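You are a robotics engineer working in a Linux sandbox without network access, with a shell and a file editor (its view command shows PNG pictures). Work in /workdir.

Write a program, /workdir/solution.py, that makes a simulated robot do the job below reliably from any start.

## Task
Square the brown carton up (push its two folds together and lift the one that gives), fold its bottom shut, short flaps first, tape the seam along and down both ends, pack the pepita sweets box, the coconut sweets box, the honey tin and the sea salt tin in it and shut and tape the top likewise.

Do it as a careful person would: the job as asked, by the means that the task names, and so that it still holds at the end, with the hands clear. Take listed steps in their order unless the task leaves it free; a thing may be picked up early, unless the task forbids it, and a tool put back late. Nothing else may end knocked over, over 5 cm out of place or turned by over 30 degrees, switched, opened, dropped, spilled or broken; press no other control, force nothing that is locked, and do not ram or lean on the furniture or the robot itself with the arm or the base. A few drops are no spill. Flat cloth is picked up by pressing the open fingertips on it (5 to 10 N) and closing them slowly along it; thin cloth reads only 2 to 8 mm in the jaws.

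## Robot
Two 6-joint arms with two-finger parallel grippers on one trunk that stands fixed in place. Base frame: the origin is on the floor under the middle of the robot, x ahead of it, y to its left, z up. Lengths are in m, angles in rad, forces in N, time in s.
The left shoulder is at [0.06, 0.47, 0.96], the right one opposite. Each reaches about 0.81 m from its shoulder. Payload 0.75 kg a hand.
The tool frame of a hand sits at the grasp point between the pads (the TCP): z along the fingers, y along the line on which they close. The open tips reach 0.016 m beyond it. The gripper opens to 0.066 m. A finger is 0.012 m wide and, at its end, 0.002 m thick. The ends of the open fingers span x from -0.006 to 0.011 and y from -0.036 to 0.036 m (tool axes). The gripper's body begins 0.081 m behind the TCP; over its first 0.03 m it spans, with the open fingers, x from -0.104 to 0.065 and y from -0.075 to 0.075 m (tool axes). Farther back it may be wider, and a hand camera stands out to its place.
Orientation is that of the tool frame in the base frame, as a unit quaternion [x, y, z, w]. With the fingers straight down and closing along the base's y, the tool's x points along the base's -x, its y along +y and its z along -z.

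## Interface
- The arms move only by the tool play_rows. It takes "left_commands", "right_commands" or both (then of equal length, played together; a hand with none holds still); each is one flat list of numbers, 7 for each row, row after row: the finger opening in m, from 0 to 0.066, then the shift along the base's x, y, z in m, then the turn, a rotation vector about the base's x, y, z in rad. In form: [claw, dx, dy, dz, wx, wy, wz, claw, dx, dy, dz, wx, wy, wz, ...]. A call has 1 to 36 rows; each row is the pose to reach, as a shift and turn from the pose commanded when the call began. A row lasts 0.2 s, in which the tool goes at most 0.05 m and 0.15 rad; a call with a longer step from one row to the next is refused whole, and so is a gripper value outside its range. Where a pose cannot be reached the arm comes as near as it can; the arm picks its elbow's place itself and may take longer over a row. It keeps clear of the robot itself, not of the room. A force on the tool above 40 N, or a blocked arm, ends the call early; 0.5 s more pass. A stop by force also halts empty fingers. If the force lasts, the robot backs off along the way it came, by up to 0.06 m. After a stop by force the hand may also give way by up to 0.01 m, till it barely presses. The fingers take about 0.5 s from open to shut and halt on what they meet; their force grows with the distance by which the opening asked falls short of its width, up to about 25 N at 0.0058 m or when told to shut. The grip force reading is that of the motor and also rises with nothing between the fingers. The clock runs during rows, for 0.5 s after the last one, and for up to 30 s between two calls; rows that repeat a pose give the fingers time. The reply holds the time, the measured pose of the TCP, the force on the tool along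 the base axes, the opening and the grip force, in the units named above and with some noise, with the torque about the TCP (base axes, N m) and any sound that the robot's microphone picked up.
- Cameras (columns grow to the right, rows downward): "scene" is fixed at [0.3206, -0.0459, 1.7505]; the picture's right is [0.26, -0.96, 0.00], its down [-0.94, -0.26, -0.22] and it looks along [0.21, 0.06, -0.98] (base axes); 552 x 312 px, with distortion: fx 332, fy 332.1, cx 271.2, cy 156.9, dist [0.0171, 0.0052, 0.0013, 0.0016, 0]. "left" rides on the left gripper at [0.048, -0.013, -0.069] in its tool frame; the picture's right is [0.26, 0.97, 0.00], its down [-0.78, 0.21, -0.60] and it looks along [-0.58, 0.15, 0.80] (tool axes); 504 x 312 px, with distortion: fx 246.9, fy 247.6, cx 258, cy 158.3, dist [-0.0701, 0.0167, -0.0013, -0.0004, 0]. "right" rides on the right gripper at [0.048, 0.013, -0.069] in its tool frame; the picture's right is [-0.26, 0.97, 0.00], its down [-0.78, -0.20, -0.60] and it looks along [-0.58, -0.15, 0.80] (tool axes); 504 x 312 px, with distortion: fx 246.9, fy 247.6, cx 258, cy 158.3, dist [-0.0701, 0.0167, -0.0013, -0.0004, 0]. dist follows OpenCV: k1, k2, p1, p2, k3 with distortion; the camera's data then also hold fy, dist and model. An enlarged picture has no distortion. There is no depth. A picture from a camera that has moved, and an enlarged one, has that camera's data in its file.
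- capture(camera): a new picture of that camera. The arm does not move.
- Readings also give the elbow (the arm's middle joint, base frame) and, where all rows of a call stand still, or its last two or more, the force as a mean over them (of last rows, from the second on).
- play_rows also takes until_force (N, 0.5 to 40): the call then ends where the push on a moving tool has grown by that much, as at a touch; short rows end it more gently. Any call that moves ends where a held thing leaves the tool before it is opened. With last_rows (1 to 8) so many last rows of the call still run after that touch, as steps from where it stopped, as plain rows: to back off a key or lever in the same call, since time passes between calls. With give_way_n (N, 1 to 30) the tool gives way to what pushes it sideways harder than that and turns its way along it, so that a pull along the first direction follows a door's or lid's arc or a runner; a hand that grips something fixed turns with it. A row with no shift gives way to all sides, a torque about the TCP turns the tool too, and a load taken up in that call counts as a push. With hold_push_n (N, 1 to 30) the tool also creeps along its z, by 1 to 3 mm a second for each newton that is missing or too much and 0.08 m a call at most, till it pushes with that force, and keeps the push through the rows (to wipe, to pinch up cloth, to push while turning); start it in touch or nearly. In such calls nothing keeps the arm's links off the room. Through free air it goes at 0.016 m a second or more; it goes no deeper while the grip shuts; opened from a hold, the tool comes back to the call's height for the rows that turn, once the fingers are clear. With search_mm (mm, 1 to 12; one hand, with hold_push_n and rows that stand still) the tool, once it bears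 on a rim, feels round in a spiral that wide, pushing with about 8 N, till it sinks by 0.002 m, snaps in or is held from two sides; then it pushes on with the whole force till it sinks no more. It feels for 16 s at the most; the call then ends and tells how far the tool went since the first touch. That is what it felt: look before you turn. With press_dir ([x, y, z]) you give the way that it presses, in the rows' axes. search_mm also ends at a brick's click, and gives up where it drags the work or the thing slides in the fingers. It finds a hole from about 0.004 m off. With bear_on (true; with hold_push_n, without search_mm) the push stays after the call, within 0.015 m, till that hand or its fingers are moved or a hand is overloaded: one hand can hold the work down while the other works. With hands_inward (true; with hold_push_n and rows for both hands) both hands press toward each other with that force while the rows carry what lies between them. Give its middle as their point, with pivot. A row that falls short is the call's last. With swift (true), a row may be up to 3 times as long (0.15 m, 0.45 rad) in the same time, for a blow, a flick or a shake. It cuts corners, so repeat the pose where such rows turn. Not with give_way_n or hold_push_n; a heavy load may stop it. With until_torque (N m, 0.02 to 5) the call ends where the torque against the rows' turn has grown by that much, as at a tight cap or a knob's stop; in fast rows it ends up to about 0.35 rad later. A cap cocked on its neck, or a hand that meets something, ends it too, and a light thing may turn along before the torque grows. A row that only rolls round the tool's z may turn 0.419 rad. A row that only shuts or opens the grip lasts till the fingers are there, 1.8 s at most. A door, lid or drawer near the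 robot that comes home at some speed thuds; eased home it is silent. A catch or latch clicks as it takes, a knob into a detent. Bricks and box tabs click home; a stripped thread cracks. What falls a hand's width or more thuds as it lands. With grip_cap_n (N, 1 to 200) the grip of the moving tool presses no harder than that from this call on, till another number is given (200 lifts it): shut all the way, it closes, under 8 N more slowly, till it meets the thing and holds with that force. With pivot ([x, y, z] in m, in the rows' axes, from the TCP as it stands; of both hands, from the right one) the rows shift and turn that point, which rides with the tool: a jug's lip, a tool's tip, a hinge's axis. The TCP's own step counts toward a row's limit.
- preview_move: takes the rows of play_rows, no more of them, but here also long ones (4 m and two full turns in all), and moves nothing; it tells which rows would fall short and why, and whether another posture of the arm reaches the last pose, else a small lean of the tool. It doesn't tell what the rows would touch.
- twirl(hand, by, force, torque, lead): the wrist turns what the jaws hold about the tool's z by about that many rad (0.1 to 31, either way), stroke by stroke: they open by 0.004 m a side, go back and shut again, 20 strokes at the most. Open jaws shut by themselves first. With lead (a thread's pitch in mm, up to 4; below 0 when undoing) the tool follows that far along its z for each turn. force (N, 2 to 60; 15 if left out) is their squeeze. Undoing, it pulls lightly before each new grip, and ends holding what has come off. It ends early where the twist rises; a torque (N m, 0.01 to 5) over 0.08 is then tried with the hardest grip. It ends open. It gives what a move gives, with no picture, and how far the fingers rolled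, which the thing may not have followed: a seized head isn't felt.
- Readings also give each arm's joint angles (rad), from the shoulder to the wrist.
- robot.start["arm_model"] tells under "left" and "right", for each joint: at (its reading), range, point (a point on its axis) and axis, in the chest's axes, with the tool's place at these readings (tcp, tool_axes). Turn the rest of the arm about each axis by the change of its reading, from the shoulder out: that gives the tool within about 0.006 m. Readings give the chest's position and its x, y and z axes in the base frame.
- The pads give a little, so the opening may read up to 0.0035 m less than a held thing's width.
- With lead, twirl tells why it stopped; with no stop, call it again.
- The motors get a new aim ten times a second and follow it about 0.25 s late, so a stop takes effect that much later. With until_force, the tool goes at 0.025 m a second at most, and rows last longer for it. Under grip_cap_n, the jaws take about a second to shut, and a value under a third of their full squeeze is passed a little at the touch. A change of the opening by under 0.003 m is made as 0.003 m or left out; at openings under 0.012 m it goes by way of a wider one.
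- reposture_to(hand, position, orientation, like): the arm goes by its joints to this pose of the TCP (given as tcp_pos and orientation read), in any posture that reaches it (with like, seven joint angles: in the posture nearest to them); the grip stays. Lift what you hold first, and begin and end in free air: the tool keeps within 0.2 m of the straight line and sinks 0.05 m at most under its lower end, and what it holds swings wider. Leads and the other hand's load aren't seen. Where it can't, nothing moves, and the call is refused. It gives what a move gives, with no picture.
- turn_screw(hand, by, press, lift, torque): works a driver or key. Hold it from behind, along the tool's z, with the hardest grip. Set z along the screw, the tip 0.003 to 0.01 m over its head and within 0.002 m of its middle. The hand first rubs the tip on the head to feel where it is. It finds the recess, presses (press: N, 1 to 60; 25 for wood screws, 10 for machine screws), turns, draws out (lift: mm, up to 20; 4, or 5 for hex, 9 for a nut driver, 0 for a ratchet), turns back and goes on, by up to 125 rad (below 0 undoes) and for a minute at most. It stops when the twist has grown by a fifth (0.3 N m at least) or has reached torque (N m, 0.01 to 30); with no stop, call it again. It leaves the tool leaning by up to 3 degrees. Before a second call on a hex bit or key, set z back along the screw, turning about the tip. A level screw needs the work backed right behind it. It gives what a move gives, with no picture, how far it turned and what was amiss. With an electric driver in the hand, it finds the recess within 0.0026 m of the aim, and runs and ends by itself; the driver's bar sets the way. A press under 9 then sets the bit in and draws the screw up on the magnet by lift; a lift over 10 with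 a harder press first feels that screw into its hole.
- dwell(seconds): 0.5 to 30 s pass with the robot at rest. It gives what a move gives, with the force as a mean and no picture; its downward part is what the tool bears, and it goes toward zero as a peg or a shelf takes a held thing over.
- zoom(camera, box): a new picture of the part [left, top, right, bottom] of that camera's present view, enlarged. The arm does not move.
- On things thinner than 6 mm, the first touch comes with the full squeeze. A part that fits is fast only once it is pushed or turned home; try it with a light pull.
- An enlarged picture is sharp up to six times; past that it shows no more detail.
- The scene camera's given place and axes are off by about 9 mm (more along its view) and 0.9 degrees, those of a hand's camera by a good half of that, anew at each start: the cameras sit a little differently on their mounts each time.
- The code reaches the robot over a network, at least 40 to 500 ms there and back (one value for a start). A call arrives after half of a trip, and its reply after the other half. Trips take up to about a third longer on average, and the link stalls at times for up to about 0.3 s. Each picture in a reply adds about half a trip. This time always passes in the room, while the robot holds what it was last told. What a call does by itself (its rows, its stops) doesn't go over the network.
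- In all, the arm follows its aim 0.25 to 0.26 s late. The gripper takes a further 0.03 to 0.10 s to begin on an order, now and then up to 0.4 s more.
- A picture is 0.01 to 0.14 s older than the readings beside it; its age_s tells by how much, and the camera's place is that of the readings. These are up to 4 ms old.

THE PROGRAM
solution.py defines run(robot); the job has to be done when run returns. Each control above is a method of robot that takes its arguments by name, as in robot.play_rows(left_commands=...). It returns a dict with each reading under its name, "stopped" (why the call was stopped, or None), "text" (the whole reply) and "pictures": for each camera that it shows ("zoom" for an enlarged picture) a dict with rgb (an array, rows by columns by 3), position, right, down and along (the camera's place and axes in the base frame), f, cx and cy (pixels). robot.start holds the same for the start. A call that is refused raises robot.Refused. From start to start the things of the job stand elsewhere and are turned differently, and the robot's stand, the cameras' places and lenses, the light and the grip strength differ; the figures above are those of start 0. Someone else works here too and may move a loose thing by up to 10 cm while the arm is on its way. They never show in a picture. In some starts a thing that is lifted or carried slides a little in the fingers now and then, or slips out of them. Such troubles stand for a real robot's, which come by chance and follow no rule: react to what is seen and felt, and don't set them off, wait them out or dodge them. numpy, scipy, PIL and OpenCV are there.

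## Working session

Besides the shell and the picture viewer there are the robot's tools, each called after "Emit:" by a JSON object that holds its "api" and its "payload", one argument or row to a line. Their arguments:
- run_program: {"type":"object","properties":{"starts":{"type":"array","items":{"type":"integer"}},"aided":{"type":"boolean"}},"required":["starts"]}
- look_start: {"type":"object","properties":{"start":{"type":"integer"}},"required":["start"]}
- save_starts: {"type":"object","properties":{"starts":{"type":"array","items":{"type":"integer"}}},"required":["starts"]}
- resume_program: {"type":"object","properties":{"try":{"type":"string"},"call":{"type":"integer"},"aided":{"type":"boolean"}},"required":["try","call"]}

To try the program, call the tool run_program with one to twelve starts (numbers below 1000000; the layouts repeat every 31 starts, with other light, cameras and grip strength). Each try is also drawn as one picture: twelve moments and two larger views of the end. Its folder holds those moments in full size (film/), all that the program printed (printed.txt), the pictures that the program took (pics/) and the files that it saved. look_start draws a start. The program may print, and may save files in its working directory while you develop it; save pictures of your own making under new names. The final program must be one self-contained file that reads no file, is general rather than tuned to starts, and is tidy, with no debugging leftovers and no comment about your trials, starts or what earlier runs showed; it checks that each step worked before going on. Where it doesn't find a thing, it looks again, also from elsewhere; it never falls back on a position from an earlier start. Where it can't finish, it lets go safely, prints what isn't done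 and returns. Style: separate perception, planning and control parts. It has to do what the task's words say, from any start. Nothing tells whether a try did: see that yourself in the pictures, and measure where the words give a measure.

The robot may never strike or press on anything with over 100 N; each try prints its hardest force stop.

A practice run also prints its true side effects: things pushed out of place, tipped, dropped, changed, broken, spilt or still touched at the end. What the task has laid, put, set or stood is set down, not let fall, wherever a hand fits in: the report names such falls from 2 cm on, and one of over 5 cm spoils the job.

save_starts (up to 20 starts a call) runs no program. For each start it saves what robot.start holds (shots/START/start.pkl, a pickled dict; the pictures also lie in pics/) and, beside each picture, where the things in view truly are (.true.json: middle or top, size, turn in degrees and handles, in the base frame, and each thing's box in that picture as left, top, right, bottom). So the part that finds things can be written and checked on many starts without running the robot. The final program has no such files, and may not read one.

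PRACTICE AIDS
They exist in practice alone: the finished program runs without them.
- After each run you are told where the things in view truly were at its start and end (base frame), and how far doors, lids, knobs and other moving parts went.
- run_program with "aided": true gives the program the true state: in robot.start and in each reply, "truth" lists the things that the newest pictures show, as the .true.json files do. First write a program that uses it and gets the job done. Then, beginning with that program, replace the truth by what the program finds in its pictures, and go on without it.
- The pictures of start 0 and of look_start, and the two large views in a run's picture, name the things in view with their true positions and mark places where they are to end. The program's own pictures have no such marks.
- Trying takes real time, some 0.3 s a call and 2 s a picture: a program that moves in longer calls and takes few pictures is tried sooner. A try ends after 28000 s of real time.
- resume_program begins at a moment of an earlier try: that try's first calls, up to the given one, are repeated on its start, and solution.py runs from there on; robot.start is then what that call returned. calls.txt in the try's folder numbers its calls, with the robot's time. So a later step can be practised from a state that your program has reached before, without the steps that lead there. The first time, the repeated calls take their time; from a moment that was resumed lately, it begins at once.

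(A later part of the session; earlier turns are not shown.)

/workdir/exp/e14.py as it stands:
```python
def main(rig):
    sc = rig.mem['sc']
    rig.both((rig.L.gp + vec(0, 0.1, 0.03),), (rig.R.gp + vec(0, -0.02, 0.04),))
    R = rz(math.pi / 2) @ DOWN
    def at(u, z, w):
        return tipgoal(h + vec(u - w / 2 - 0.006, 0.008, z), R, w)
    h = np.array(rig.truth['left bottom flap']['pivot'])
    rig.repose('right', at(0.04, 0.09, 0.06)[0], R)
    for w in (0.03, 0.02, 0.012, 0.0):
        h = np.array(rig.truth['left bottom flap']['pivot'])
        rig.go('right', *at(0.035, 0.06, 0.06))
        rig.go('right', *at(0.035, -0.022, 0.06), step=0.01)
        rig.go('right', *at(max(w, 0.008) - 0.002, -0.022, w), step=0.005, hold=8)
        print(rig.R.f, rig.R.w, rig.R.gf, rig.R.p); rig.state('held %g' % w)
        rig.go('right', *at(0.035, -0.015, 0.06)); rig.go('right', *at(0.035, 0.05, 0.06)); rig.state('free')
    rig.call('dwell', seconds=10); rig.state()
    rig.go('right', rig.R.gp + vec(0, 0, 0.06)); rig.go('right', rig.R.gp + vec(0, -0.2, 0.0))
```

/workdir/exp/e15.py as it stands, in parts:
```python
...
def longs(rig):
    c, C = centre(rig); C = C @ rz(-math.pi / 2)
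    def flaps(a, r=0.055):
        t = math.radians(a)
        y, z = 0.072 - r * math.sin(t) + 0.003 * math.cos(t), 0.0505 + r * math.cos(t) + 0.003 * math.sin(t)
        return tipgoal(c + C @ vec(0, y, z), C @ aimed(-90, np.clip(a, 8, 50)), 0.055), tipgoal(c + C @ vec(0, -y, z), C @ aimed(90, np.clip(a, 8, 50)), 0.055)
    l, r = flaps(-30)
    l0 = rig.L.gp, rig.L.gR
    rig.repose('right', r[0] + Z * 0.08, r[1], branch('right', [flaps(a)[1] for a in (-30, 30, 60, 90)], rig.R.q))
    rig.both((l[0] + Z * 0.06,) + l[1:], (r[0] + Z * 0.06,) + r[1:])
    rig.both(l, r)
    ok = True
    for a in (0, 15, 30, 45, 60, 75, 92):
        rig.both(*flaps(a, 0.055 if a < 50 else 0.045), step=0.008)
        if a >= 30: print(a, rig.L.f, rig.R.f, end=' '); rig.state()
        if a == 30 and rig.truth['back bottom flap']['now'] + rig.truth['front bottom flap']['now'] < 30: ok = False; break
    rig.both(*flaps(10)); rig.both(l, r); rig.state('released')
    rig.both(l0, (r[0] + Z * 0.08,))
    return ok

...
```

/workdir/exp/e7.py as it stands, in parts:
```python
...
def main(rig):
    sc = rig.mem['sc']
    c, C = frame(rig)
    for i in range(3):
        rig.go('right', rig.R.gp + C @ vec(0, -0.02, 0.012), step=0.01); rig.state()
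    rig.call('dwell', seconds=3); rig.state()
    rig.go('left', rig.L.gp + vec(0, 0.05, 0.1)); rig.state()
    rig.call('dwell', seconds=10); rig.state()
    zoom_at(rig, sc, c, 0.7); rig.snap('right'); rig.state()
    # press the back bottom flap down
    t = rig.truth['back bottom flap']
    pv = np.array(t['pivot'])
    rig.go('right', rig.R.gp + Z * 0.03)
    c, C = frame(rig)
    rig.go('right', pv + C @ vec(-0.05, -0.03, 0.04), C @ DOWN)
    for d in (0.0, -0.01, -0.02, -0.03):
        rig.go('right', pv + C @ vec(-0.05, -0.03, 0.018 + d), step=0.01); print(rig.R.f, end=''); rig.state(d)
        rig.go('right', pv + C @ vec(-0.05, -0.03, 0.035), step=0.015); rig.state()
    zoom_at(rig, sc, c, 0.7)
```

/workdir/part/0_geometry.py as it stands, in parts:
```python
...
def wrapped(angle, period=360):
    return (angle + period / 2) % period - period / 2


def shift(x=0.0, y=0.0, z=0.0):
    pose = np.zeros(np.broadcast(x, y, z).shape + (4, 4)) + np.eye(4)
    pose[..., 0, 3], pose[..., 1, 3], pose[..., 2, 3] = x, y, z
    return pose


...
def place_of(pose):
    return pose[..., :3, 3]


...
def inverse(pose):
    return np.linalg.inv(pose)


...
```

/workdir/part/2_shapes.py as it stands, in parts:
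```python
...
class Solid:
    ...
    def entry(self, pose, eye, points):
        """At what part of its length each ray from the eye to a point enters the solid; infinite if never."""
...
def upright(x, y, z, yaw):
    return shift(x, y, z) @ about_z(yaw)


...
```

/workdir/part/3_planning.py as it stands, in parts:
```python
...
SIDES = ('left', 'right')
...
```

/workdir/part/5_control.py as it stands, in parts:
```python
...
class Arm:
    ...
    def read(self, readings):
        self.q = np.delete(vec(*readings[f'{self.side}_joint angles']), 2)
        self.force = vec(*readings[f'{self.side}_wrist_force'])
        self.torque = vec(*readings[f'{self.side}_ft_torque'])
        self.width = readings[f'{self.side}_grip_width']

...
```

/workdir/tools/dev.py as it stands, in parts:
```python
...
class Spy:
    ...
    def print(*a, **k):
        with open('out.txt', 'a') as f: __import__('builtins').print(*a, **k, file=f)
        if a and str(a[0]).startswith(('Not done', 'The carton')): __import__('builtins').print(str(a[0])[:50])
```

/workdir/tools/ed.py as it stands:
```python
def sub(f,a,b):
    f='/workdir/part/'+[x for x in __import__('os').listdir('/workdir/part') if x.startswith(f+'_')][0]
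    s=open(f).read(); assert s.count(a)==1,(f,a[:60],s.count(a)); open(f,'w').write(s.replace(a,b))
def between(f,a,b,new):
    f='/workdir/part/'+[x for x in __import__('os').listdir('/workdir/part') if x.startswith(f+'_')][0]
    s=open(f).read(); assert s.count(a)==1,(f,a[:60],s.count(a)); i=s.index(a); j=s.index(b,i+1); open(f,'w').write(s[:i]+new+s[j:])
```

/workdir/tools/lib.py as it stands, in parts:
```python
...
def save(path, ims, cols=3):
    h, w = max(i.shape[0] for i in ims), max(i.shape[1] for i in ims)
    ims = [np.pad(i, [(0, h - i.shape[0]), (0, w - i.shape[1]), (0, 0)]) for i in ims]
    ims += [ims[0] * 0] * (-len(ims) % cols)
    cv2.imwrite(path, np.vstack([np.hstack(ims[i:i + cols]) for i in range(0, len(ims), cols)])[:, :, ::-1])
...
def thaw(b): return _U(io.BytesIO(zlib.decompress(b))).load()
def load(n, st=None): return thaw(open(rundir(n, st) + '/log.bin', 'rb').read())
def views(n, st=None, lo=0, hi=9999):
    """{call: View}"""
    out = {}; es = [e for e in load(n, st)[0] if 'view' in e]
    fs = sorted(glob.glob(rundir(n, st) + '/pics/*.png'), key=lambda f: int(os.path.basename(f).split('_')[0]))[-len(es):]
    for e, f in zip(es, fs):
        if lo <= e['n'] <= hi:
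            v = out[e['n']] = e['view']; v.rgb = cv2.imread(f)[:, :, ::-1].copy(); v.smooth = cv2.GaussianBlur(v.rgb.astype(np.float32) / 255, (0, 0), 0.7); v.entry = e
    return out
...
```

```bash
cd /workdir && cat part/5_control.py
```

```text
# ======================================================================================================
# Control
# ======================================================================================================

class Slip(Setback):
    """What a hand held has left it."""


class Arm:
    """One arm's readings and what it was last told. Its orders allow for the joints' give and friction."""

    def __init__(self, side, readings):
        self.side = side
        self.nominal = self.kinematics = Kinematics(side)
        self.read(readings)
        self.opening = min(self.width, OPEN)
        self.hold_nothing()
        self.lose_track()

    def hold_nothing(self):
        self.carried, self.load = [], []
        self.contact = (0, 0, 0)      # the point that pushes, in the hand's frame

    def read(self, readings):
        self.q = np.delete(vec(*readings[f'{self.side}_joint angles']), 2)
        self.force = vec(*readings[f'{self.side}_wrist_force'])
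        self.torque = vec(*readings[f'{self.side}_ft_torque'])
        self.width = readings[f'{self.side}_grip_width']

    def lose_track(self):
        """Take the measured pose for the commanded one, which is not known at the start or after a stop."""
        self.goal_q, self.order = self.q, self.tool_pose(self.q)
        self.push, self.strain, self.trim, self.heading = np.zeros(3), np.zeros(6), np.zeros(6), np.zeros(6)
        self.on_track = False

    @property
    def pose(self):
        return self.kinematics.hand(self.q)

    @property
    def goal(self):
        return self.kinematics.hand(self.goal_q)

    def balls(self):
        return self.kinematics.balls(self.q, self.width, self.carried)

    def tool_pose(self, q):
        return self.nominal.hand(q) @ inverse(FINGERTIPS)

    def postures_at(self, poses):
        """The postures that reach the poses with the wrist bent as it is now."""
        both = self.kinematics.postures(poses)
        return both[np.abs(both[:, 0] - self.goal_q).sum(1).argmin()]

    def first_in_reach(self, poses):
        q = self.postures_at(joined(self.goal, poses))[1:]
        return poses[((q > JOINT_LOW + 0.06) & (q < JOINT_HIGH - 0.06) & (np.abs(q - self.goal_q) < 3)).all(1).argmax()]

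    def postures_along(self, path):
        q = self.postures_at(path)
        if not ((q[1:] > JOINT_LOW) & (q[1:] < JOINT_HIGH) & (np.abs(np.diff(q, axis=0)) < 1)).all():
            raise Setback(f'the {self.side} hand cannot reach')
        return q[1:]

    def orders(self, postures, pushes):
        """The tool poses to command so that the arm goes through the postures, pushing with these forces."""
        links = self.kinematics.links(postures)
        weight = sum(self.kinematics.torques(links, link, point, -9.81 * mass * Z)
                     for link, mass, point in [*LINK_MASSES, *self.load])
        strains = self.kinematics.torques(links, 6, self.contact, pushes) * JOINT_GIVE
        told = []
        for q, sag, strain in zip(postures, weight * JOINT_GIVE, strains):
            self.heading = np.clip(self.heading + (q + strain - self.goal_q - self.strain) / 0.003, -1, 1)
            self.trim = self.trim * math.exp(-np.abs(q - self.goal_q).max() / 0.3)
            self.goal_q, self.strain = q, strain
            told.append(q + strain - sag + self.heading * JOINT_DRAG + self.trim)
        self.push = pushes[-1]
        return self.tool_pose(np.array(told))


class Rig:
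    """Moves the arms and takes the pictures."""

    def __init__(self, robot):
        self.robot = robot
        self.arms = {side: Arm(side, robot.start) for side in SIDES}
        self.calibration = Calibration()
        self.sounds = ''

    def adopt(self, calibration):
        self.calibration = calibration
        for side, arm in self.arms.items():
            arm.kinematics = calibration.arm(side)

    def call(self, control, sides, **arguments):
        try:
            reply = getattr(self.robot, control)(**arguments)
        except self.robot.Refused as refusal:
            trouble = f'refused: {refusal}'
        else:
            for arm in self.arms.values():
                arm.read(reply)
            self.sounds += str(reply.get('heard', ''))
            trouble = reply['stopped'] or next((key for key in reply if 'out of reach' in key), None)
        if trouble:
            for side in sides:
                self.arms[side].lose_track()
            raise (Slip if 'left the tool' in trouble else Setback)(trouble)

    def play(self, orders, **options):
        """Command these tool poses, in rows no longer than the robot takes."""
        paths = filled_in([np.concatenate([[self.arms[side].order], poses]) for side, poses in orders.items()],
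                          0.049, 8.4)
        for first in range(1, len(paths[0]), 36):
            commands = {}
            for side, path in zip(orders, paths):
                arm, poses = self.arms[side], path[first:first + 36]
                rows = np.c_[np.full(len(poses), arm.opening), place_of(poses - arm.order),
                             turn_of(poses @ inverse(arm.order))]
                commands[f'{side}_commands'], arm.order = rows.ravel().tolist(), poses[-1]
            self.call('play_rows', orders, **commands, **options)

    def follow(self, paths, speed=0.1, pushes=None, openings=None, **options):
        """Lead one hand, or both in step, through poses. A push builds up along the way and stays till the next move."""
        ways = [np.concatenate([[self.arms[side].goal], np.reshape(path, (-1, 4, 4))]) for side, path in paths.items()]
        postures = {side: self.arms[side].postures_along(path)
                    for side, path in zip(paths, filled_in(ways, 0.2 * speed, min(7.0, 2 + 50 * speed)))}
        orders = {}
        for side, q in postures.items():
            arm = self.arms[side]
            arm.opening = (openings or {}).get(side, arm.opening)
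            orders[side] = arm.orders(q, np.linspace(arm.push, (pushes or {}).get(side, 0 * Z), len(q) + 1)[1:])
        self.play(orders, **options)

    def move(self, side, path, speed=0.1, push=0 * Z):
        self.follow({side: path}, speed, {side: push})

    def grip(self, side, opening, force=200):
        """Open or close a hand where it stands. The robot takes what gives way in the jaws for lost, so go on then."""
        goal, push = self.arms[side].goal, self.arms[side].push
        for _ in range(3):
            with contextlib.suppress(Slip):
                self.follow({side: [goal] * 3}, pushes={side: push}, openings={side: opening}, grip_cap_n=force)
                return

    def settle(self, *sides, tolerance=0.0012):
        """Trim the orders till the hands stand at their goals or meet firm resistance."""
        for _ in range(3):
            arms = [arm for arm in map(self.arms.get, sides)
                    if length(place_of(arm.goal - arm.pose)) > tolerance and length(arm.force) < 10]
            for arm in arms:
                arm.trim = arm.trim + 0.8 * np.clip(arm.goal_q - arm.q, -0.03, 0.03)
                arm.heading = np.clip(arm.heading + (arm.goal_q - arm.q) / 0.004, -1, 1)
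            if arms:
                self.follow({arm.side: arm.goal for arm in arms}, pushes={arm.side: arm.push for arm in arms})

    def swing(self, side, q):
        """Go to a posture by the joints, which also makes the commanded pose known."""
        arm = self.arms[side]
        arm.order, arm.on_track = arm.orders(q[None], np.zeros((1, 3)))[0], True
        self.call('reposture_to', [side], hand=side, position=place_of(arm.order).tolist(),
                  orientation=Rotation.from_matrix(arm.order[:3, :3]).as_quat().tolist(),
                  like=np.insert(q, 2, 0).tolist())

    def travel(self, side, route):
        """Go along a route of postures: in rows where the wrist is bent, by the joints where it is straight."""
        arm, way = self.arms[side], []
        for start, end in zip(route, route[1:]):
            hands = arm.kinematics.hand(np.linspace(start, end, 11))
            rows = max(length(np.diff(place_of(hands), axis=0)).max() / 0.0045, np.abs(end - start).max() / 0.25,
                       length(turn_of(hands[1:] @ inverse(hands[:-1]))).max() / 0.0135)
            way.extend(np.linspace(start, end, 2 + int(rows * (1.5 if arm.carried else 1)))[1:])
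        bends = np.abs(np.r_[route[0][4], np.array(way)[:, 4]])
        straight = np.minimum(bends[1:], bends[:-1]) < STRAIGHT_WRIST - 0.01
        for by_joints, stretch in itertools.groupby(zip(straight, way), lambda pair: pair[0]):
            q = np.array([posture for _, posture in stretch])
            if by_joints:
                self.swing(side, q[-1])
            else:
                self.play({side: arm.orders(q, np.zeros((len(q), 3)))})
        if not arm.on_track:
            self.swing(side, route[-1])

    def wait(self, seconds):
        self.call('dwell', [], seconds=seconds)

    def view(self, camera, box=None):
        """A new picture, enlarged from the box if one is given."""
        if box is None:
            picture = self.robot.capture(camera=camera)['pictures'][camera]
        else:
            picture = self.robot.zoom(camera=camera, box=[int(round(edge)) for edge in box])['pictures']['zoom']
        view = View(picture, camera, self.arms[camera].q if camera in SIDES else None)
        view.pose = self.calibration.camera_poses([view])[0]
        view.balls = tuple(map(np.concatenate, zip(*(arm.kinematics.balls(arm.q, arm.width)
                                                     for arm in self.arms.values()))))
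        return view


class Taper:
    """Leads the tape gun in the right hand over the carton, which the left hand holds down."""

    def __init__(self, lookout, carton_pose, aside):
        self.lookout, self.rig = lookout, lookout.rig
        self.frame, self.axes = carton_pose @ shift(y=aside), carton_pose[:3, :3]
        self.left, self.right = self.rig.arms.values()
        self.hold, self.drift = inverse(ROLLER) @ ON_HANDLE, np.zeros(3)
        self.twist = self.tilt = 0.0       # of the wrist, and of the gun in the fingers
        self.unbroken, self.parted = True, False

    def move(self, place, push=0 * Z):
        """Bring the roller to a place. The next move makes up for how far from it the roller has ended."""
        goal = roller_at(*place) @ ROLLER
        askew = about_y(sorted(np.arange(-6, 21, 1.5), key=abs))      # for where the arm is at its limits
        hand = self.right.first_in_reach(self.frame @ at(self.drift) @ goal @ askew @ self.hold @ about_z(self.twist))
        holding = vec(-0.4 * push[0], 0, -19 if place[1] < 0 else -16)
        self.rig.follow({'left': self.left.goal, 'right': hand}, 0.05,
                        {'left': self.axes @ holding, 'right': self.axes @ push})
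        hand = inverse(self.frame) @ self.right.pose
        miss = place_of(hand @ inverse(self.hold) - goal)
        if push.any():         # the roller stays on the card as the handle gives in the fingers
            arc = np.cross(hand[:3, 2], place_of(goal - hand))
            self.tilt = -math.degrees((miss @ push) / (arc @ push))
            miss += arc * math.radians(self.tilt)
        self.drift = np.clip(self.drift - 0.7 * miss, -0.018, 0.018) * (push == 0)
        if length(miss) > 0.03:
            raise Setback('the tape gun has caught on something')

    def fly(self, places, joined_on=True):
        """Lead the roller through the air. Tape that is still joined on must not snap meanwhile."""
        self.twist, self.rig.sounds = 0.0, ''
        for place in places:
            self.move(place)
        self.unbroken &= not (joined_on and 'snap' in self.rig.sounds)
        print('FS' * ('snap' in self.rig.sounds), end='')  # dev

    def line_up(self, places, swivel=0.0, lean=4):
        """Fly through the places, and at the last allow for the gun's give as it is seen and for the swivel to come.

        A swivelled gun is left leaning a little, for it swivels on if it is held quite upright. Gives the swivel.
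        """
        self.fly(places)
        for _ in range(3):
            give = self.lookout.gun_give() + vec(swivel, 0, 0, 0, 0)
            print('[sw%.1f %.0f %s]' % (*give[:2], np.round(give[2:] * 1e3).astype(int)), end=' ')  # dev
            before = self.hold
            self.hold = about_y(np.clip(give[0], -2, lean)) @ inverse(given_way(*give) @ ROLLER) @ ON_HANDLE
            self.fly(places[-1:])
            if length(place_of(inverse(self.hold) - inverse(before))) < 0.015:
                break
        return give[0]

    def bearing(self, way):
        """The roller's push along a way, as the wrist's torque tells it, and that push's lever."""
        into_hand = (self.right.pose @ about_z(self.tilt))[:3, :3].T
        torque = (into_hand @ self.right.torque - np.cross(GUN_BALANCE, into_hand @ (-9.81 * GUN_MASS * Z)))[2]
        lever = np.cross(self.right.contact, into_hand @ self.axes @ -way)[2]
        return torque / lever, lever

    def press(self, place, way, force):
        """Roll to a place. The handle gives in the fingers, so the wrist twists on till the roller bears there.

        Gives what was heard.
        """
        self.rig.sounds = ''
        for gain in (4, 7, 10, 10, 10, 0):
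            self.move(place, force * way)
            borne, lever = self.bearing(way)
            if borne > force - 0.3:
                break
            self.twist = np.clip(self.twist - np.clip(gain * lever * (force + 0.4 - borne), -4, 4), -16, 16)
        print('%.1f/%.0f%s' % (borne, self.twist, self.rig.sounds.replace('rip', 'r').replace('snap', 'S').replace(', ', '')), end=' ')  # dev
        if borne < 0.5 * force and 'snap' not in self.rig.sounds:
            raise Setback('the roller does not bear on the carton')
        return self.rig.sounds

    def roll(self, places, way, force):
        """Lay tape through the places. It rips as it unrolls, so a silent stretch is rolled again, harder."""
        heard = self.press(places[0], way, force)
        for start, end in zip(places, places[1:]):
            heard += self.press(end, way, force)
            for harder in (0.4, 0.8)[:1 + self.unbroken]:
                if 'rip' not in heard:
                    self.line_up(np.array([end, start]) - 0.012 * vec(way[0], way[2], 0))
                    heard += self.press(start, way, force + harder) + self.press(end, way, force + harder)
            # On the far wall a snap does no harm: it comes where the roller leaves the other seam's tape.
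            self.unbroken &= 'rip' in heard and ('snap' not in heard or way[0] < 0)
            heard = ''
        print('|', end=' ')  # dev

    def roll_out(self, places, force):
        """Roll on to the top's edge. The more twist the gun has needed, the more it trails and the lower it hangs."""
        self.move(places[0] - 0.0015 * self.twist * X, -force * Z)
        self.frame = raised(self.frame, 0.0012 * self.twist)

    def cut(self, places):
        """Tilt the blade onto the tape till it is heard to part."""
        lowest, *tilted = places
        self.press(lowest, X, 5)
        for place in tilted:
            if 'snap' in self.press(place, X, 5):
                break
        self.parted = True
```

```bash
cd /workdir && cat > /tmp/t20.py <<'EOF'
exec(open('/workdir/tools/lib.py').read())
log,marks=load(94,20)
print(log[420].keys())
for e in log:
    if 412<=e['n']<=423 or 604<=e['n']<=615:
        tr={t['name']:t for t in e.get('truth',[])} if isinstance(e.get('truth'),list) else {}
        print(e['n'], e.get('control',e.get('what')), {k:(np.round(v,3) if isinstance(v,np.ndarray) and v.size<8 else '') for k,v in e.items() if k not in ('truth','n','view')}.__repr__()[:200])
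EOF
python3 /tmp/t20.py | head -30; sed -n 1,80p tools/dev.py
```

```text
dict_keys(['stopped', 't', 'left_tcp_pos', 'left_orientation', 'left_wrist_force', 'left_ft_torque', 'left_grip_width', 'left_grip_force', 'left_joint angles', 'left_elbow', 'right_tcp_pos', 'right_orientation', 'right_wrist_force', 'right_ft_torque', 'right_grip_width', 'right_grip_force', 'right_joint angles', 'right_elbow', "left joints allow a turn about the tool's z of", 'chest position', 'chest axes', 'truth', 'n', 'name', 'where', 'arms'])
412 None {'stopped': '', '2.72 times; it has an f, cx and cy of its own': '', 'name': '', 'where': '', 'arms': ''}
413 None {'stopped': '', 't': '', 'left_tcp_pos': '', 'left_orientation': '', 'left_wrist_force': '', 'left_ft_torque': '', 'left_grip_width': '', 'left_grip_force': '', 'left_joint angles': '', 'left_elbow': 
414 None {'stopped': '', 't': '', 'left_tcp_pos': '', 'left_orientation': '', 'left_wrist_force': '', 'left_ft_torque': '', 'left_grip_width': '', 'left_grip_force': '', 'left_joint angles': '', 'left_elbow': 
415 None {'stopped': '', 't': '', 'left_tcp_pos': '', 'left_orientation': '', 'left_wrist_force': '', 'left_ft_torque': '', 'left_grip_width': '', 'left_grip_force': '', 'left_joint angles': '', 'left_elbow': 
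416 None {'stopped': '', 't': '', 'left_tcp_pos': '', 'left_orientation': '', 'left_wrist_force': '', 'left_ft_torque': '', 'left_grip_width': '', 'left_grip_force': '', 'left_joint angles': '', 'left_elbow': 
417 None {'stopped': '', 't': '', 'left_tcp_pos': '', 'left_orientation': '', 'left_wrist_force': '', 'left_ft_torque': '', 'left_grip_width': '', 'left_grip_force': '', 'left_joint angles': '', 'left_elbow': 
418 None {'stopped': '', 't': '', 'left_tcp_pos': '', 'left_orientation': '', 'left_wrist_force': '', 'left_ft_torque': '', 'left_grip_width': '', 'left_grip_force': '', 'left_joint angles': '', 'left_elbow': 
419 None {'stopped': '', 't': '', 'left_tcp_pos': '', 'left_orientation': '', 'left_wrist_force': '', 'left_ft_torque': '', 'left_grip_width': '', 'left_grip_force': '', 'left_joint angles': '', 'left_elbow': 
420 None {'stopped': '', 't': '', 'left_tcp_pos': '', 'left_orientation': '', 'left_wrist_force': '', 'left_ft_torque': '', 'left_grip_width': '', 'left_grip_force': '', 'left_joint angles': '', 'left_elbow': 
421 None {'stopped': '', 't': '', 'left_tcp_pos': '', 'left_orientation': '', 'left_wrist_force': '', 'left_ft_torque': '', 'left_grip_width': '', 'left_grip_force': '', 'left_joint angles': '', 'left_elbow': 
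422 None {'stopped': '', 't': '', 'left_tcp_pos': '', 'left_orientation': '', 'left_wrist_force': '', 'left_ft_torque': '', 'left_grip_width': '', 'left_grip_force': '', 'left_joint angles': '', 'left_elbow': 
423 None {'stopped': '', 't': '', 'left_tcp_pos': '', 'left_orientation': '', 'left_wrist_force': '', 'left_ft_torque': '', 'left_grip_width': '', 'left_grip_force': '', 'left_joint angles': '', 'left_elbow': 
604 None {'stopped': '', 't': '', 'left_tcp_pos': '', 'left_orientation': '', 'left_wrist_force': '', 'left_ft_torque': '', 'left_grip_width': '', 'left_grip_force': '', 'left_joint angles': '', 'left_elbow': 
605 None {'stopped': '', 't': '', 'left_tcp_pos': '', 'left_orientation': '', 'left_wrist_force': '', 'left_mean force': '', 'left_ft_torque': '', 'left_grip_width': '', 'left_grip_force': '', 'left_joint angl
606 None {'stopped': '', 'taken': '', 'name': '', 'where': '', 'arms': ''}
607 None {'stopped': '', '2.74 times; it has an f, cx and cy of its own': '', 'name': '', 'where': '', 'arms': ''}
608 None {'stopped': '', 't': '', 'left_tcp_pos': '', 'left_orientation': '', 'left_wrist_force': '', 'left_ft_torque': '', 'left_grip_width': '', 'left_grip_force': '', 'left_joint angles': '', 'left_elbow': 
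609 None {'stopped': '', 't': '', 'left_tcp_pos': '', 'left_orientation': '', 'left_wrist_force': '', 'left_ft_torque': '', 'left_grip_width': '', 'left_grip_force': '', 'left_joint angles': '', 'left_elbow': 
610 None {'stopped': '', 't': '', 'left_tcp_pos': '', 'left_orientation': '', 'left_wrist_force': '', 'left_ft_torque': '', 'left_grip_width': '', 'left_grip_force': '', 'left_joint angles': '', 'left_elbow': 
611 None {'stopped': '', 't': '', 'left_tcp_pos': '', 'left_orientation': '', 'left_wrist_force': '', 'left_ft_torque': '', 'left_grip_width': '', 'left_grip_force': '', 'left_joint angles': '', 'left_elbow': 
612 None {'stopped': '', 't': '', 'left_tcp_pos': '', 'left_orientation': '', 'left_wrist_force': '', 'left_ft_torque': '', 'left_grip_width': '', 'left_grip_force': '', 'left_joint angles': '', 'left_elbow': 
613 None {'stopped': '', 't': '', 'left_tcp_pos': '', 'left_orientation': '', 'left_wrist_force': '', 'left_mean force': '', 'left_ft_torque': '', 'left_grip_width': '', 'left_grip_force': '', 'left_joint angl
614 None {'stopped': '', 't': '', 'left_tcp_pos': '', 'left_orientation': '', 'left_wrist_force': '', 'left_ft_torque': '', 'left_grip_width': '', 'left_grip_force': '', 'left_joint angles': '', 'left_elbow': 
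615 None {'stopped': '', 't': '', 'left_tcp_pos': '', 'left_orientation': '', 'left_wrist_force': '', 'left_ft_torque': '', 'left_grip_width': '', 'left_grip_force': '', 'left_joint angles': '', 'left_elbow': 


# ---------------------------------------------------------------- development only
import base64, io, pickle, sys, time, traceback, zlib
np.set_printoptions(precision=3, suppress=True, linewidth=200)
DEV = dict(n=0, log=[], truth={}, marks={}, t=0)


class _P(pickle.Pickler):
    def persistent_id(self, o):
        if isinstance(o, Spy): return 'robot'
        if isinstance(o, type) and globals().get(o.__name__) is o and o.__module__ == Rig.__module__: return o.__name__
        if isinstance(o, np.ndarray) and o.size > 100000: return 'none'


class _U(pickle.Unpickler):
    def persistent_load(self, k): return DEV['robot'] if k == 'robot' else None if k == 'none' else globals()[k]


def freeze(o):
    b = io.BytesIO(); _P(b).dump(o); return zlib.compress(b.getvalue())


def thaw(b): return _U(io.BytesIO(zlib.decompress(b))).load()


def where():
    return '>'.join('%s:%d' % (f.name, f.lineno) if f.lineno > JOB_LINE else f.name for f in traceback.extract_stack() if f.filename == Rig.play.__code__.co_filename and f.lineno < DEV_LINE and f.name not in ('run', 'call', 'play', 'follow', '<listcomp>'))


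class Spy:
    def __init__(s, robot):
        s.r, s.start, s.Refused = robot, robot.start, robot.Refused
        s.note('start', {}, robot.start)

    def note(s, name, kw, r):
        for t in r.get('truth', []): DEV['truth'][t['name'].replace('brown carton ', '')] = t
        e = {k: v for k, v in r.items() if k not in ('pictures', 'text', 'arm_model')}
        DEV['t'] = r.get('t', DEV['t'])
        e.update(n=DEV['n'], name=name, where=where())
        if 'job' in DEV: e['arms'] = {k: (a.goal, a.pose, a.push, a.opening) for k, a in DEV['job'].rig.arms.items() if 'left_tcp_pos' not in r or a.read(r) is None}
        DEV['log'].append(e)

    def __getattr__(s, name):
        def f(**kw):
            DEV['n'] += 1
            try: r = getattr(s.r, name)(**kw)
            except s.Refused as e:
                print(DEV['n'], 'REFUSED', name, str(e)[:200], where()); raise
            s.note(name, kw, r)
            return r
        return f


def mark(tag):
    DEV['marks'][DEV['n']] = freeze((DEV['job'], DEV['truth'])); DEV['log'][-1].setdefault('tags', []).append(tag)


def angles(T):
    return ' '.join(''.join(w[0] for w in n.replace('brown carton ', '').replace('back', 'K').split()).upper() + '=%d' % round(t['now']) for n, t in sorted(T.items()) if 'now' in t and abs(t['now']) > 2.5 and abs(t['now'] - 90) > .9 and 'back wall' not in n and 'right wall' not in n)


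def state(tag=''):
    T = {t['name']: t for t in DEV['log'][-1].get('truth', [])}; j = DEV['job']
    print(DEV['n'], tag, angles(T), *[(a.force.round(0).astype(int), (place_of(a.pose - a.goal) * 1e3).round().astype(int))[k] for a in (j.left, j.right) for k in (0, 1)])


def compare(tag=''):
    j = DEV['job']; T = DEV['truth']; c = j.carton; t = T.get('brown carton')
    out = '%d t%d %s' % (DEV['n'], DEV['t'], tag)
    if c is not None and t: out += ' carton %s yaw %.1f sk %.0f fl %s | true %s %.1f %s' % (place_of(c.pose), yaw_of(c.pose), c.skew, np.round(c.upper).astype(int), vec(*t['centre']), t['yaw'], angles(T))
    else: out += ' ' + ' '.join('%s %s' % (n[:3], np.r_[1e3 * (place_of(p @ shift(y=-.1 * (n == 'carton'))) - T[m]['centre'])[:2], wrapped(yaw_of(p) - T[m]['yaw'], 90) * ('tin' not in n)].round().astype(int)) for n, p in j.lookout.poses.items() for m in [{'carton': 'brown carton', 'tape gun': 'red tape gun'}.get(n, n)] if m in T) + ' table %.3f %.3f' % (j.lookout.table_z, j.lookout.table_front)
    print(out)


def goods(*names):
    T = DEV['truth']; j = DEV['job']; t = T['brown carton']; C = upright(*t['centre'], t['yaw']) @ shift(y=-.072); C = upright(*place_of(C)[:2], .73, wrapped(t['yaw'], 180))
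    for n in names or GOODS:
        print(DEV['n'], n[:4], (moved(inverse(C), [T[n]['centre']])[0] * 1e3).round().astype(int), round(wrapped(T[n]['yaw'] - t['yaw'], 180)), 'seen', (place_of(inverse(j.carton.pose) @ j.lookout.poses[n]) * 1e3 + [0, 0, 54]).round().astype(int))
```

```bash
cd /workdir && cat > /tmp/t20.py <<'EOF'
exec(open('/workdir/tools/lib.py').read())
log,marks=load(94,20)
job=thaw(marks[max(marks)])[0]
T={}
for e in log:
    for t in e.get('truth',[]): T[t['name'].replace('brown carton ','')]=t
    if (414<=e['n']<=421 or 608<=e['n']<=613 or 627<=e['n']<=630) and 'left_tcp_pos' in e:
        g,p,push,_=e['arms']['left']; t=T['brown carton']; C=upright(*t['centre'],t['yaw'])@shift(y=.072); C=upright(*place_of(C)[:2],0.899,wrapped(t['yaw'],180))
        print(e['n'],e['where'][-30:],(place_of(inverse(C)@g)*1e3).round(),(place_of(inverse(C)@p)*1e3).round(),e['left_wrist_force'],[round(T[k]['now']) for k in ('front bottom flap','back bottom flap','left bottom flap')], g[:3,2].round(2))
print([ (k,T[k].get('now')) for k in T])
EOF
python3 /tmp/t20.py; grep -n "LEFT_FOLD\|RIGHT_FOLD\|SPRUNG" part/*.py; sed -n '/^LEFT_FOLD/,/^STROKES/p' part/4_strokes.py | head -70
```

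```text
414 g_flaps:2397>begin:2318>settle [-38.  49. 121.] [-38.  48. 123.] [-1.0, 1.8, 0.7] [52, 53, 88] [-0.07 -0.99 -0.07]
415 g_flaps:2397>begin:2318>settle [-38.  49. 121.] [-37.  48. 122.] [0.8, -1.2, -1.1] [52, 53, 88] [-0.07 -0.99 -0.07]
416 g_flaps:2397>begin:2318>settle [-38.  49. 121.] [-38.  49. 120.] [2.4, -1.6, -1.1] [52, 53, 88] [-0.07 -0.99 -0.07]
417 flaps:2401>bear_down:2325>move [-38.  48.  52.] [-38.  48.  53.] [-2.3, 2.6, 0.7] [52, 53, 88] [-0.06 -0.82 -0.57]
418 flaps:2401>bear_down:2325>move [-38.  34.  43.] [-39.  34.  45.] [-2.7, 2.4, -0.4] [52, 53, 88] [-0.06 -0.82 -0.57]
419 flaps:2401>bear_down:2325>move [-38.  25.  33.] [-37.  26.  35.] [-2.4, 1.9, 2.0] [58, 53, 88] [-0.06 -0.82 -0.57]
420 flaps:2401>bear_down:2325>move [-38.  18.  19.] [-38.  19.  20.] [-2.4, 3.3, 2.2] [75, 53, 89] [-0.06 -0.82 -0.57]
421 flaps:2401>bear_down:2325>move [-39.  16.   5.] [-39.  16.   6.] [0.4, -0.2, 4.8] [90, 53, 90] [-0.06 -0.82 -0.57]
608 n:2317>approach:2150>go>travel [-39.  50. 121.] [-35.  40. 161.] [0.8, -0.3, 1.0] [52, 53, 88] [-0.1  -0.99 -0.07]
609 g_flaps:2397>begin:2318>settle [-39.  50. 121.] [-28.  52. 145.] [1.2, 0.7, 1.3] [52, 53, 88] [-0.1  -0.99 -0.07]
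610 g_flaps:2397>begin:2318>settle [-39.  50. 121.] [-33.  51. 133.] [-1.8, 1.2, 0.7] [52, 53, 88] [-0.1  -0.99 -0.07]
611 g_flaps:2397>begin:2318>settle [-39.  50. 121.] [-33.  51. 124.] [-2.8, 1.6, -0.3] [52, 53, 88] [-0.1  -0.99 -0.07]
612 flaps:2401>bear_down:2325>move [-39.  48.  52.] [-35.  39.  89.] [-2.6, 2.4, 0.0] [52, 53, 88] [-0.09 -0.81 -0.57]
613 flaps:2401>bear_down:2325>move [-39.  48.  52.] [-34.  40.  88.] [-1.0, 2.6, 0.0] [52, 53, 88] [-0.09 -0.81 -0.57]
627 g_flaps:2397>begin:2318>settle [-38.  49. 121.] [-31.  51. 133.] [-1.9, 1.2, 0.1] [52, 53, 88] [-0.1  -0.99 -0.07]
628 g_flaps:2397>begin:2318>settle [-38.  49. 121.] [-33.  51. 124.] [-1.5, 1.0, 0.7] [52, 53, 88] [-0.1  -0.99 -0.07]
629 flaps:2401>bear_down:2325>move [-38.  48.  52.] [-34.  40.  87.] [-2.4, 1.7, -0.7] [52, 53, 88] [-0.08 -0.81 -0.57]
630 flaps:2401>bear_down:2325>move [-38.  48.  52.] [-34.  41.  87.] [-1.9, 1.8, 0.3] [52, 53, 88] [-0.08 -0.81 -0.57]
[('brown carton', None), ('pepita sweets box', None), ('inside', None), ('coconut sweets box', None), ('honey tin', None), ('sea salt tin', None), ('parts board', None), ('left wall', 88.6), ('left bottom flap', 87.9), ('front bottom flap', 52.1), ('left top flap', 0.0), ('back wall', 91.4), ('front top flap', 2.0), ('back bottom flap', 53.2), ('back top flap', -0.6), ('red tape gun', None), ('blue roller', None), ('carton leaflet', None), ('second towel arm', 51.4), ('right wall', 88.6), ('right bottom flap', 90.3), ('right top flap', -0.0), ('glass cloth', None), ('lowest towel arm', 42.0), ('top towel arm', 12.0)]
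part/4_strokes.py:98:NEAR_FOLD, LEFT_FOLD, RIGHT_FOLD = (
part/4_strokes.py:133:SPRUNG = 53                # so far a creased long flap stays folded when nothing holds it
part/4_strokes.py:150:    crease = folding(LEFT, LEFT_FOLD, 0.04, yaw, -90)
part/4_strokes.py:274:    'fold the right flap': Stroke('right', 0, [folding(RIGHT, RIGHT_FOLD, 0.03, yaw, 90) for yaw in (90, 75)]),
part/7_job.py:95:        self.note_flaps({flap: min(held.upper[flap], SPRUNG) for flap in (LEFT, RIGHT)})
part/7_job.py:230:        borne = np.array(RIGHT_FOLD)[:, :1] > self.carton.upper[flap] - 15 * (self.carton.upper[flap] < 15)
part/7_job.py:297:            self.rig.move('left', left[len(LEFT_FOLD):-5], 0.07)
```

```bash
cd /workdir && cat > /tmp/t20.py <<'EOF'
exec(open('/workdir/tools/lib.py').read())
log,marks=load(94,20)
for e in log:
    if (454<=e['n']<=466 or 312<=e['n']<=320 or 596<=e['n']<=608) and 'left_tcp_pos' in e:
        g,p,push,_=e['arms']['left']
        print(e['n'],e['name'][:9],e['where'][-34:],(place_of(p-g)*1e3).round(),np.round(e['left_tcp_pos'],3),e['left_wrist_force'],push.round(),e['stopped'])
EOF
python3 /tmp/t20.py | cut -c1-220; grep -l "commanded pose is now" runs/*/out.txt | tail -30 | tr '\n' ' '
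```

```text
312 play_rows 26>use_gun:2452>bear_gun:2509>move [1. 0. 7.] [ 0.361 -0.094  0.917] [-0.5, -0.6, 14.8] [ -0.  -0. -14.] None
313 play_rows 26>use_gun:2453>bear_gun:2509>move [1. 0. 7.] [ 0.361 -0.094  0.917] [1.4, -1.2, 15.5] [ -0.  -0. -14.] None
314 play_rows l:2567>tape_seam:2426>use_gun:2453 [1. 0. 7.] [ 0.361 -0.094  0.917] [0.5, 0.1, 14.9] [ -0.  -0. -14.] None
315 play_rows >tape_seam:2431>withdraw:2140>move [-1. -1. -2.] [ 0.355 -0.032  1.088] [-0.7, -0.9, -0.4] [0. 0. 0.] None
316 play_rows _seam:2431>withdraw:2142>go>travel [-0. -0.  2.] [0.33  0.443 1.116] [1.5, -0.3, 1.7] [0. 0. 0.] None
317 play_rows >tape_seam:2431>withdraw:2140>move [-1.  1.  1.] [0.328 0.444 1.115] [1.1, -0.3, 1.5] [0. 0. 0.] None
318 play_rows _seam:2431>withdraw:2142>go>travel [-2.  1.  1.] [0.328 0.444 1.115] [0.8, -0.1, 0.0] [0. 0. 0.] None
319 reposture 2431>withdraw:2142>go>travel>swing [-2.  1. -0.] [0.328 0.444 1.115] [0.7, 0.1, 0.6] [0. 0. 0.] None
320 play_rows arton>views_of>hand_view>go>travel [-2. -0. -1.] [0.348 0.163 1.161] [-1.8, 0.8, -1.5] [0. 0. 0.] None
454 play_rows :2426>use_gun:2449>grasp:2162>grip [ 1. -1.  7.] [ 0.358 -0.091  0.918] [0.1, -0.8, 15.4] [ -0.  -0. -14.] None
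455 play_rows 7>tape_seam:2426>use_gun:2451>move [ 1. -1.  7.] [ 0.358 -0.091  0.918] [0.3, -0.4, 15.3] [ -0.  -0. -14.] None
456 play_rows 26>use_gun:2452>bear_gun:2509>move [ 1. -1.  7.] [ 0.358 -0.091  0.918] [-0.3, -0.4, 15.8] [ -0.  -0. -14.] None
457 play_rows 26>use_gun:2453>bear_gun:2509>move [ 1. -2.  7.] [ 0.358 -0.091  0.919] [-0.7, 0.0, 3.4] [ -0.  -0. -14.] stopped in row 31 (right hand): the held thing left the tool; the commanded pose is now the measured
458 play_rows >tape_seam:2431>withdraw:2140>move [  2. -11.  37.] [ 0.346 -0.038  1.125] [-0.4, -0.1, -2.1] [0. 0. 0.] None
459 play_rows _seam:2431>withdraw:2142>go>travel [  4. -10.  41.] [0.332 0.433 1.155] [1.4, -0.6, 1.1] [0. 0. 0.] None
460 play_rows >tape_seam:2431>withdraw:2140>move [  4. -10.  41.] [0.332 0.433 1.155] [-0.3, -0.3, 1.0] [0. 0. 0.] None
461 play_rows _seam:2431>withdraw:2142>go>travel [ 3. -9. 41.] [0.332 0.434 1.154] [0.8, 0.5, 0.2] [0. 0. 0.] None
462 reposture 2431>withdraw:2142>go>travel>swing [ 2. -9. 40.] [0.332 0.434 1.154] [0.0, -0.5, 1.7] [0. 0. 0.] None
463 play_rows arton>views_of>hand_view>go>travel [  2. -12.  38.] [0.34  0.084 1.175] [-1.4, 1.1, -1.5] [0. 0. 0.] None
464 play_rows 193>find_carton>views_of>hand_view [  4. -14.  40.] [0.342 0.083 1.176] [0.6, 0.0, 0.6] [0. 0. 0.] None
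466 play_rows arton>views_of>hand_view>go>travel [  4. -14.  40.] [0.342 0.083 1.176] [-0.2, 0.1, -0.4] [0. 0. 0.] None
596 play_rows _seam:2435>withdraw:2142>go>travel [  2. -10.  40.] [0.331 0.434 1.154] [1.7, 0.3, 0.6] [0. 0. 0.] None
597 play_rows attempt:2130>withdraw:2140>move [  2. -10.  40.] [0.33  0.434 1.154] [1.0, -0.1, 0.8] [0. 0. 0.] None
598 play_rows tempt:2130>withdraw:2142>go>travel [  2. -10.  40.] [0.33  0.434 1.154] [1.5, -0.6, 0.9] [0. 0. 0.] None
599 play_rows attempt:2130>withdraw:2140>move [ 1. -9. 40.] [0.33  0.434 1.154] [0.0, -0.2, 0.3] [0. 0. 0.] None
600 play_rows tempt:2130>withdraw:2142>go>travel [ 1. -9. 40.] [0.33  0.434 1.154] [1.0, 0.1, 0.7] [0. 0. 0.] None
601 play_rows arton>views_of>hand_view>go>travel [  1. -11.  37.] [0.396 0.171 1.195] [-1.5, 1.2, -3.1] [0. 0. 0.] None
602 play_rows 193>find_carton>views_of>hand_view [  2. -12.  38.] [0.396 0.171 1.196] [-1.2, 0.3, -0.8] [0. 0. 0.] None
604 play_rows arton>views_of>hand_view>go>travel [  2. -12.  38.] [0.396 0.17  1.196] [-2.0, 1.6, -1.9] [0. 0. 0.] None
605 play_rows 193>find_carton>views_of>hand_view [  2. -12.  38.] [0.396 0.17  1.196] [-1.0, 1.2, -1.1] [0. 0. 0.] None
608 play_rows begin:2317>approach:2150>go>travel [  3. -10.  40.] [ 0.388 -0.022  1.059] [0.8, -0.3, 1.0] [0. 0. 0.] None
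runs/075_start12/out.txt runs/075_start3/out.txt runs/075_start4/out.txt runs/075_start7/out.txt runs/078_start14/out.txt runs/079_start1/out.txt runs/079_start14/out.txt runs/079_start9/out.txt runs/082_start4/out.txt runs/083_start10/out.txt runs/083_start11/out.txt runs/083_start15/out.txt runs/084_start16/out.txt runs/084_start17/out.txt runs/084_start9/out.txt runs/089_start16/out.txt runs/089_start19/out.txt runs/089_start39/out.txt runs/090_start39/out.txt runs/090_start48/out.txt runs/093_start21/out.txt runs/093_start22/out.txt runs/094_start20/out.txt runs/094_start22/out.txt 
```

```bash
cd /workdir && cat > /tmp/e1.py <<'EOF'
exec(open('/workdir/tools/ed.py').read())
sub('5', '''            trouble = reply['stopped'] or next((key for key in reply if 'out of reach' in key), None)
''', '''            trouble = reply['stopped'] or next((key for key in reply if 'out of reach' in key), None)
            sides = SIDES if reply['stopped'] else sides      # a stop also resets the hand that had no rows
''')
EOF
python3 /tmp/e1.py; cat > /tmp/t20.py <<'EOF'
exec(open('/workdir/tools/lib.py').read())
for st,lo,hi in ((21,335,362),(22,400,445)):
    log,marks=load(94,st); T={}
    for e in log:
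        for t in e.get('truth',[]): T[t['name']]=t
        if lo<=e['n']<=hi and 'left_tcp_pos' in e and ('drag' in e['where'] or 'fetch' in e['where']) and 'settle' not in e['where']:
            g,p,push,_=e['arms']['right']; t=T['red tape gun']
            print(e['n'],e['where'][-24:],place_of(p).round(3),(place_of(p-g)*1e3).round(),p[:3,2].round(1),np.round(e['right_wrist_force']),e['right_grip_width'],t['centre'],t['yaw'],t['tilt'],(e['stopped'] or '')[:30])
V=views(94,22,395,460); print([(n,v.entry['where'][-20:]) for n,v in V.items()])
save('/tmp/a.png',[v.rgb for n,v in V.items()][2:11])
EOF
python3 /tmp/t20.py | cut -c1-200
```

```text
336 >approach:2150>go>travel [ 0.686 -0.599  0.919] [-0.  1.  1.] [ 0.7 -0.2 -0.7] [-3.  0.  0.] 0.0351 [0.793, -0.638, 0.759] 106.0 0 
337 ach:2150>go>travel>swing [ 0.77  -0.602  0.832] [-1. -0.  1.] [ 0.9 -0.2 -0.3] [-3.  0.  1.] 0.0351 [0.793, -0.638, 0.759] 106.0 0 
340 _gun:2227>drag:2174>move [ 0.772 -0.601  0.788] [2. 0. 7.] [ 0.9 -0.2 -0.3] [-2.  0.  2.] 0.0351 [0.793, -0.638, 0.759] 106.0 0 
341 _gun:2227>drag:2175>move [ 0.772 -0.601  0.787] [2. 1. 6.] [ 0.9 -0.2 -0.3] [ 2.  0. 10.] 0.0351 [0.793, -0.638, 0.759] 106.0 0 
342 _gun:2227>drag:2176>move [ 0.666 -0.627  0.76 ] [ -8.   2. -20.] [ 0.9 -0.2 -0.4] [ 2. -0. -2.] 0.0351 [0.798, -0.637, 0.759] 106.0 0 
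343 _gun:2227>drag:2177>move [ 0.675 -0.628  0.828] [ 1.  1. -3.] [ 0.9 -0.2 -0.3] [ 2. -0. -2.] 0.0351 [0.798, -0.637, 0.759] 106.0 0 
354 >approach:2150>go>travel [ 0.621 -0.558  0.946] [-1.  1. -0.] [ 0.7 -0.1 -0.7] [-2.  0.  1.] 0.0351 [0.798, -0.637, 0.759] 106.0 0 
355 ach:2150>go>travel>swing [ 0.775 -0.601  0.834] [-0.  0.  3.] [ 0.9 -0.2 -0.3] [-2.  0.  0.] 0.0351 [0.798, -0.637, 0.759] 106.0 0 
358 _gun:2227>drag:2174>move [ 0.776 -0.602  0.786] [ 1. -2.  5.] [ 0.9 -0.2 -0.3] [-3.  1.  1.] 0.0351 [0.798, -0.637, 0.759] 106.0 0 
359 _gun:2227>drag:2175>move [ 0.777 -0.603  0.787] [ 2. -2.  6.] [ 0.9 -0.2 -0.3] [-0.  0. 10.] 0.0351 [0.798, -0.637, 0.759] 106.0 0 
360 _gun:2227>drag:2176>move [ 0.671 -0.626  0.76 ] [ -8.   2. -21.] [ 0.9 -0.2 -0.4] [ 3. -1. -2.] 0.0351 [0.802, -0.636, 0.759] 106.0 0 
361 _gun:2227>drag:2177>move [ 0.679 -0.629  0.828] [-0. -1. -2.] [ 0.9 -0.2 -0.3] [ 2. -1. -2.] 0.0351 [0.802, -0.636, 0.759] 106.0 0 
407 >approach:2150>go>travel [ 0.529 -0.775  0.832] [0. 2. 2.] [ 0.3 -0.2 -0.9] [-2.  2. -0.] 0.0345 [0.546, -0.788, 0.757] 171.0 176 
410 _gun:2227>drag:2174>move [ 0.531 -0.781  0.794] [ 2. -5. 15.] [ 0.3 -0.2 -0.9] [-5.  3. 15.] 0.035 [0.548, -0.791, 0.758] 171.0 174 
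411 _gun:2227>drag:2175>move [ 0.532 -0.781  0.794] [ 3. -5. 14.] [ 0.3 -0.2 -0.9] [-3.  3. 20.] 0.035 [0.548, -0.792, 0.758] 171.0 174 
412 _gun:2227>drag:2176>move [ 0.495 -0.696  0.794] [  5. -12.  14.] [ 0.3 -0.2 -0.9] [ 0. -3. 14.] 0.035 [0.488, -0.752, 0.76] 109.0 179 
413 _gun:2227>drag:2177>move [ 0.489 -0.685  0.831] [-1. -1.  2.] [ 0.3 -0.2 -0.9] [-1. -0. -2.] 0.0345 [0.485, -0.751, 0.757] 109.0 174 
422 >approach:2150>go>travel [ 0.502 -0.82   0.803] [-3. -0. -0.] [-0.  0. -1.] [-2.  1.  0.] 0.0517 [0.485, -0.751, 0.757] 109.0 174 
423 gun:2228>grasp:2155>move [ 0.504 -0.821  0.793] [-1. -1.  2.] [ 0. -0. -1.] [ 1. -0.  1.] 0.0517 [0.485, -0.751, 0.757] 109.0 174 
427 gun:2228>grasp:2158>move [ 0.503 -0.82   0.745] [-1.  0.  1.] [ 0. -0. -1.] [-0. -0.  1.] 0.0517 [0.485, -0.751, 0.757] 109.0 174 
431 gun:2228>grasp:2162>grip [ 0.505 -0.819  0.742] [ 1.  1. -2.] [ 0. -0. -1.] [ 4. -3.  1.] 0.0218 [0.485, -0.751, 0.757] 109.0 175 
432 2214>fetch_gun:2229>move [ 0.473 -0.639  0.744] [ -4. -11. -67.] [ 0. -0. -1.] [ 1. -2. -0.] 0.0218 [0.523, -0.672, 0.758] -13.0 177 
433 2214>fetch_gun:2229>move [ 0.477 -0.631  0.812] [-0. -4.  1.] [ 0.3  0.9 -0.3] [-2.  1.  1.] 0.0218 [0.524, -0.671, 0.797] -19.0 106 
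434 un:2230>let_go:2167>grip [ 0.476 -0.632  0.812] [-1. -4.  1.] [ 0.3  0.9 -0.3] [-1.  1.  0.] 0.0517 [0.516, -0.686, 0.791] -20.0 90 
435 un:2230>let_go:2168>move [ 0.464 -0.683  0.826] [ 2.  0. -0.] [ 0.3  0.9 -0.3] [-2.  2.  0.] 0.0519 [0.515, -0.695, 0.793] -10.0 90 
[(397, 'ws_of>hand_view>view'), (398, 's_of>scene_view>view'), (401, 'ws_of>hand_view>view'), (402, 's_of>scene_view>view'), (405, 'ws_of>hand_view>view'), (406, 's_of>scene_view>view'), (408, 'ag:217
```

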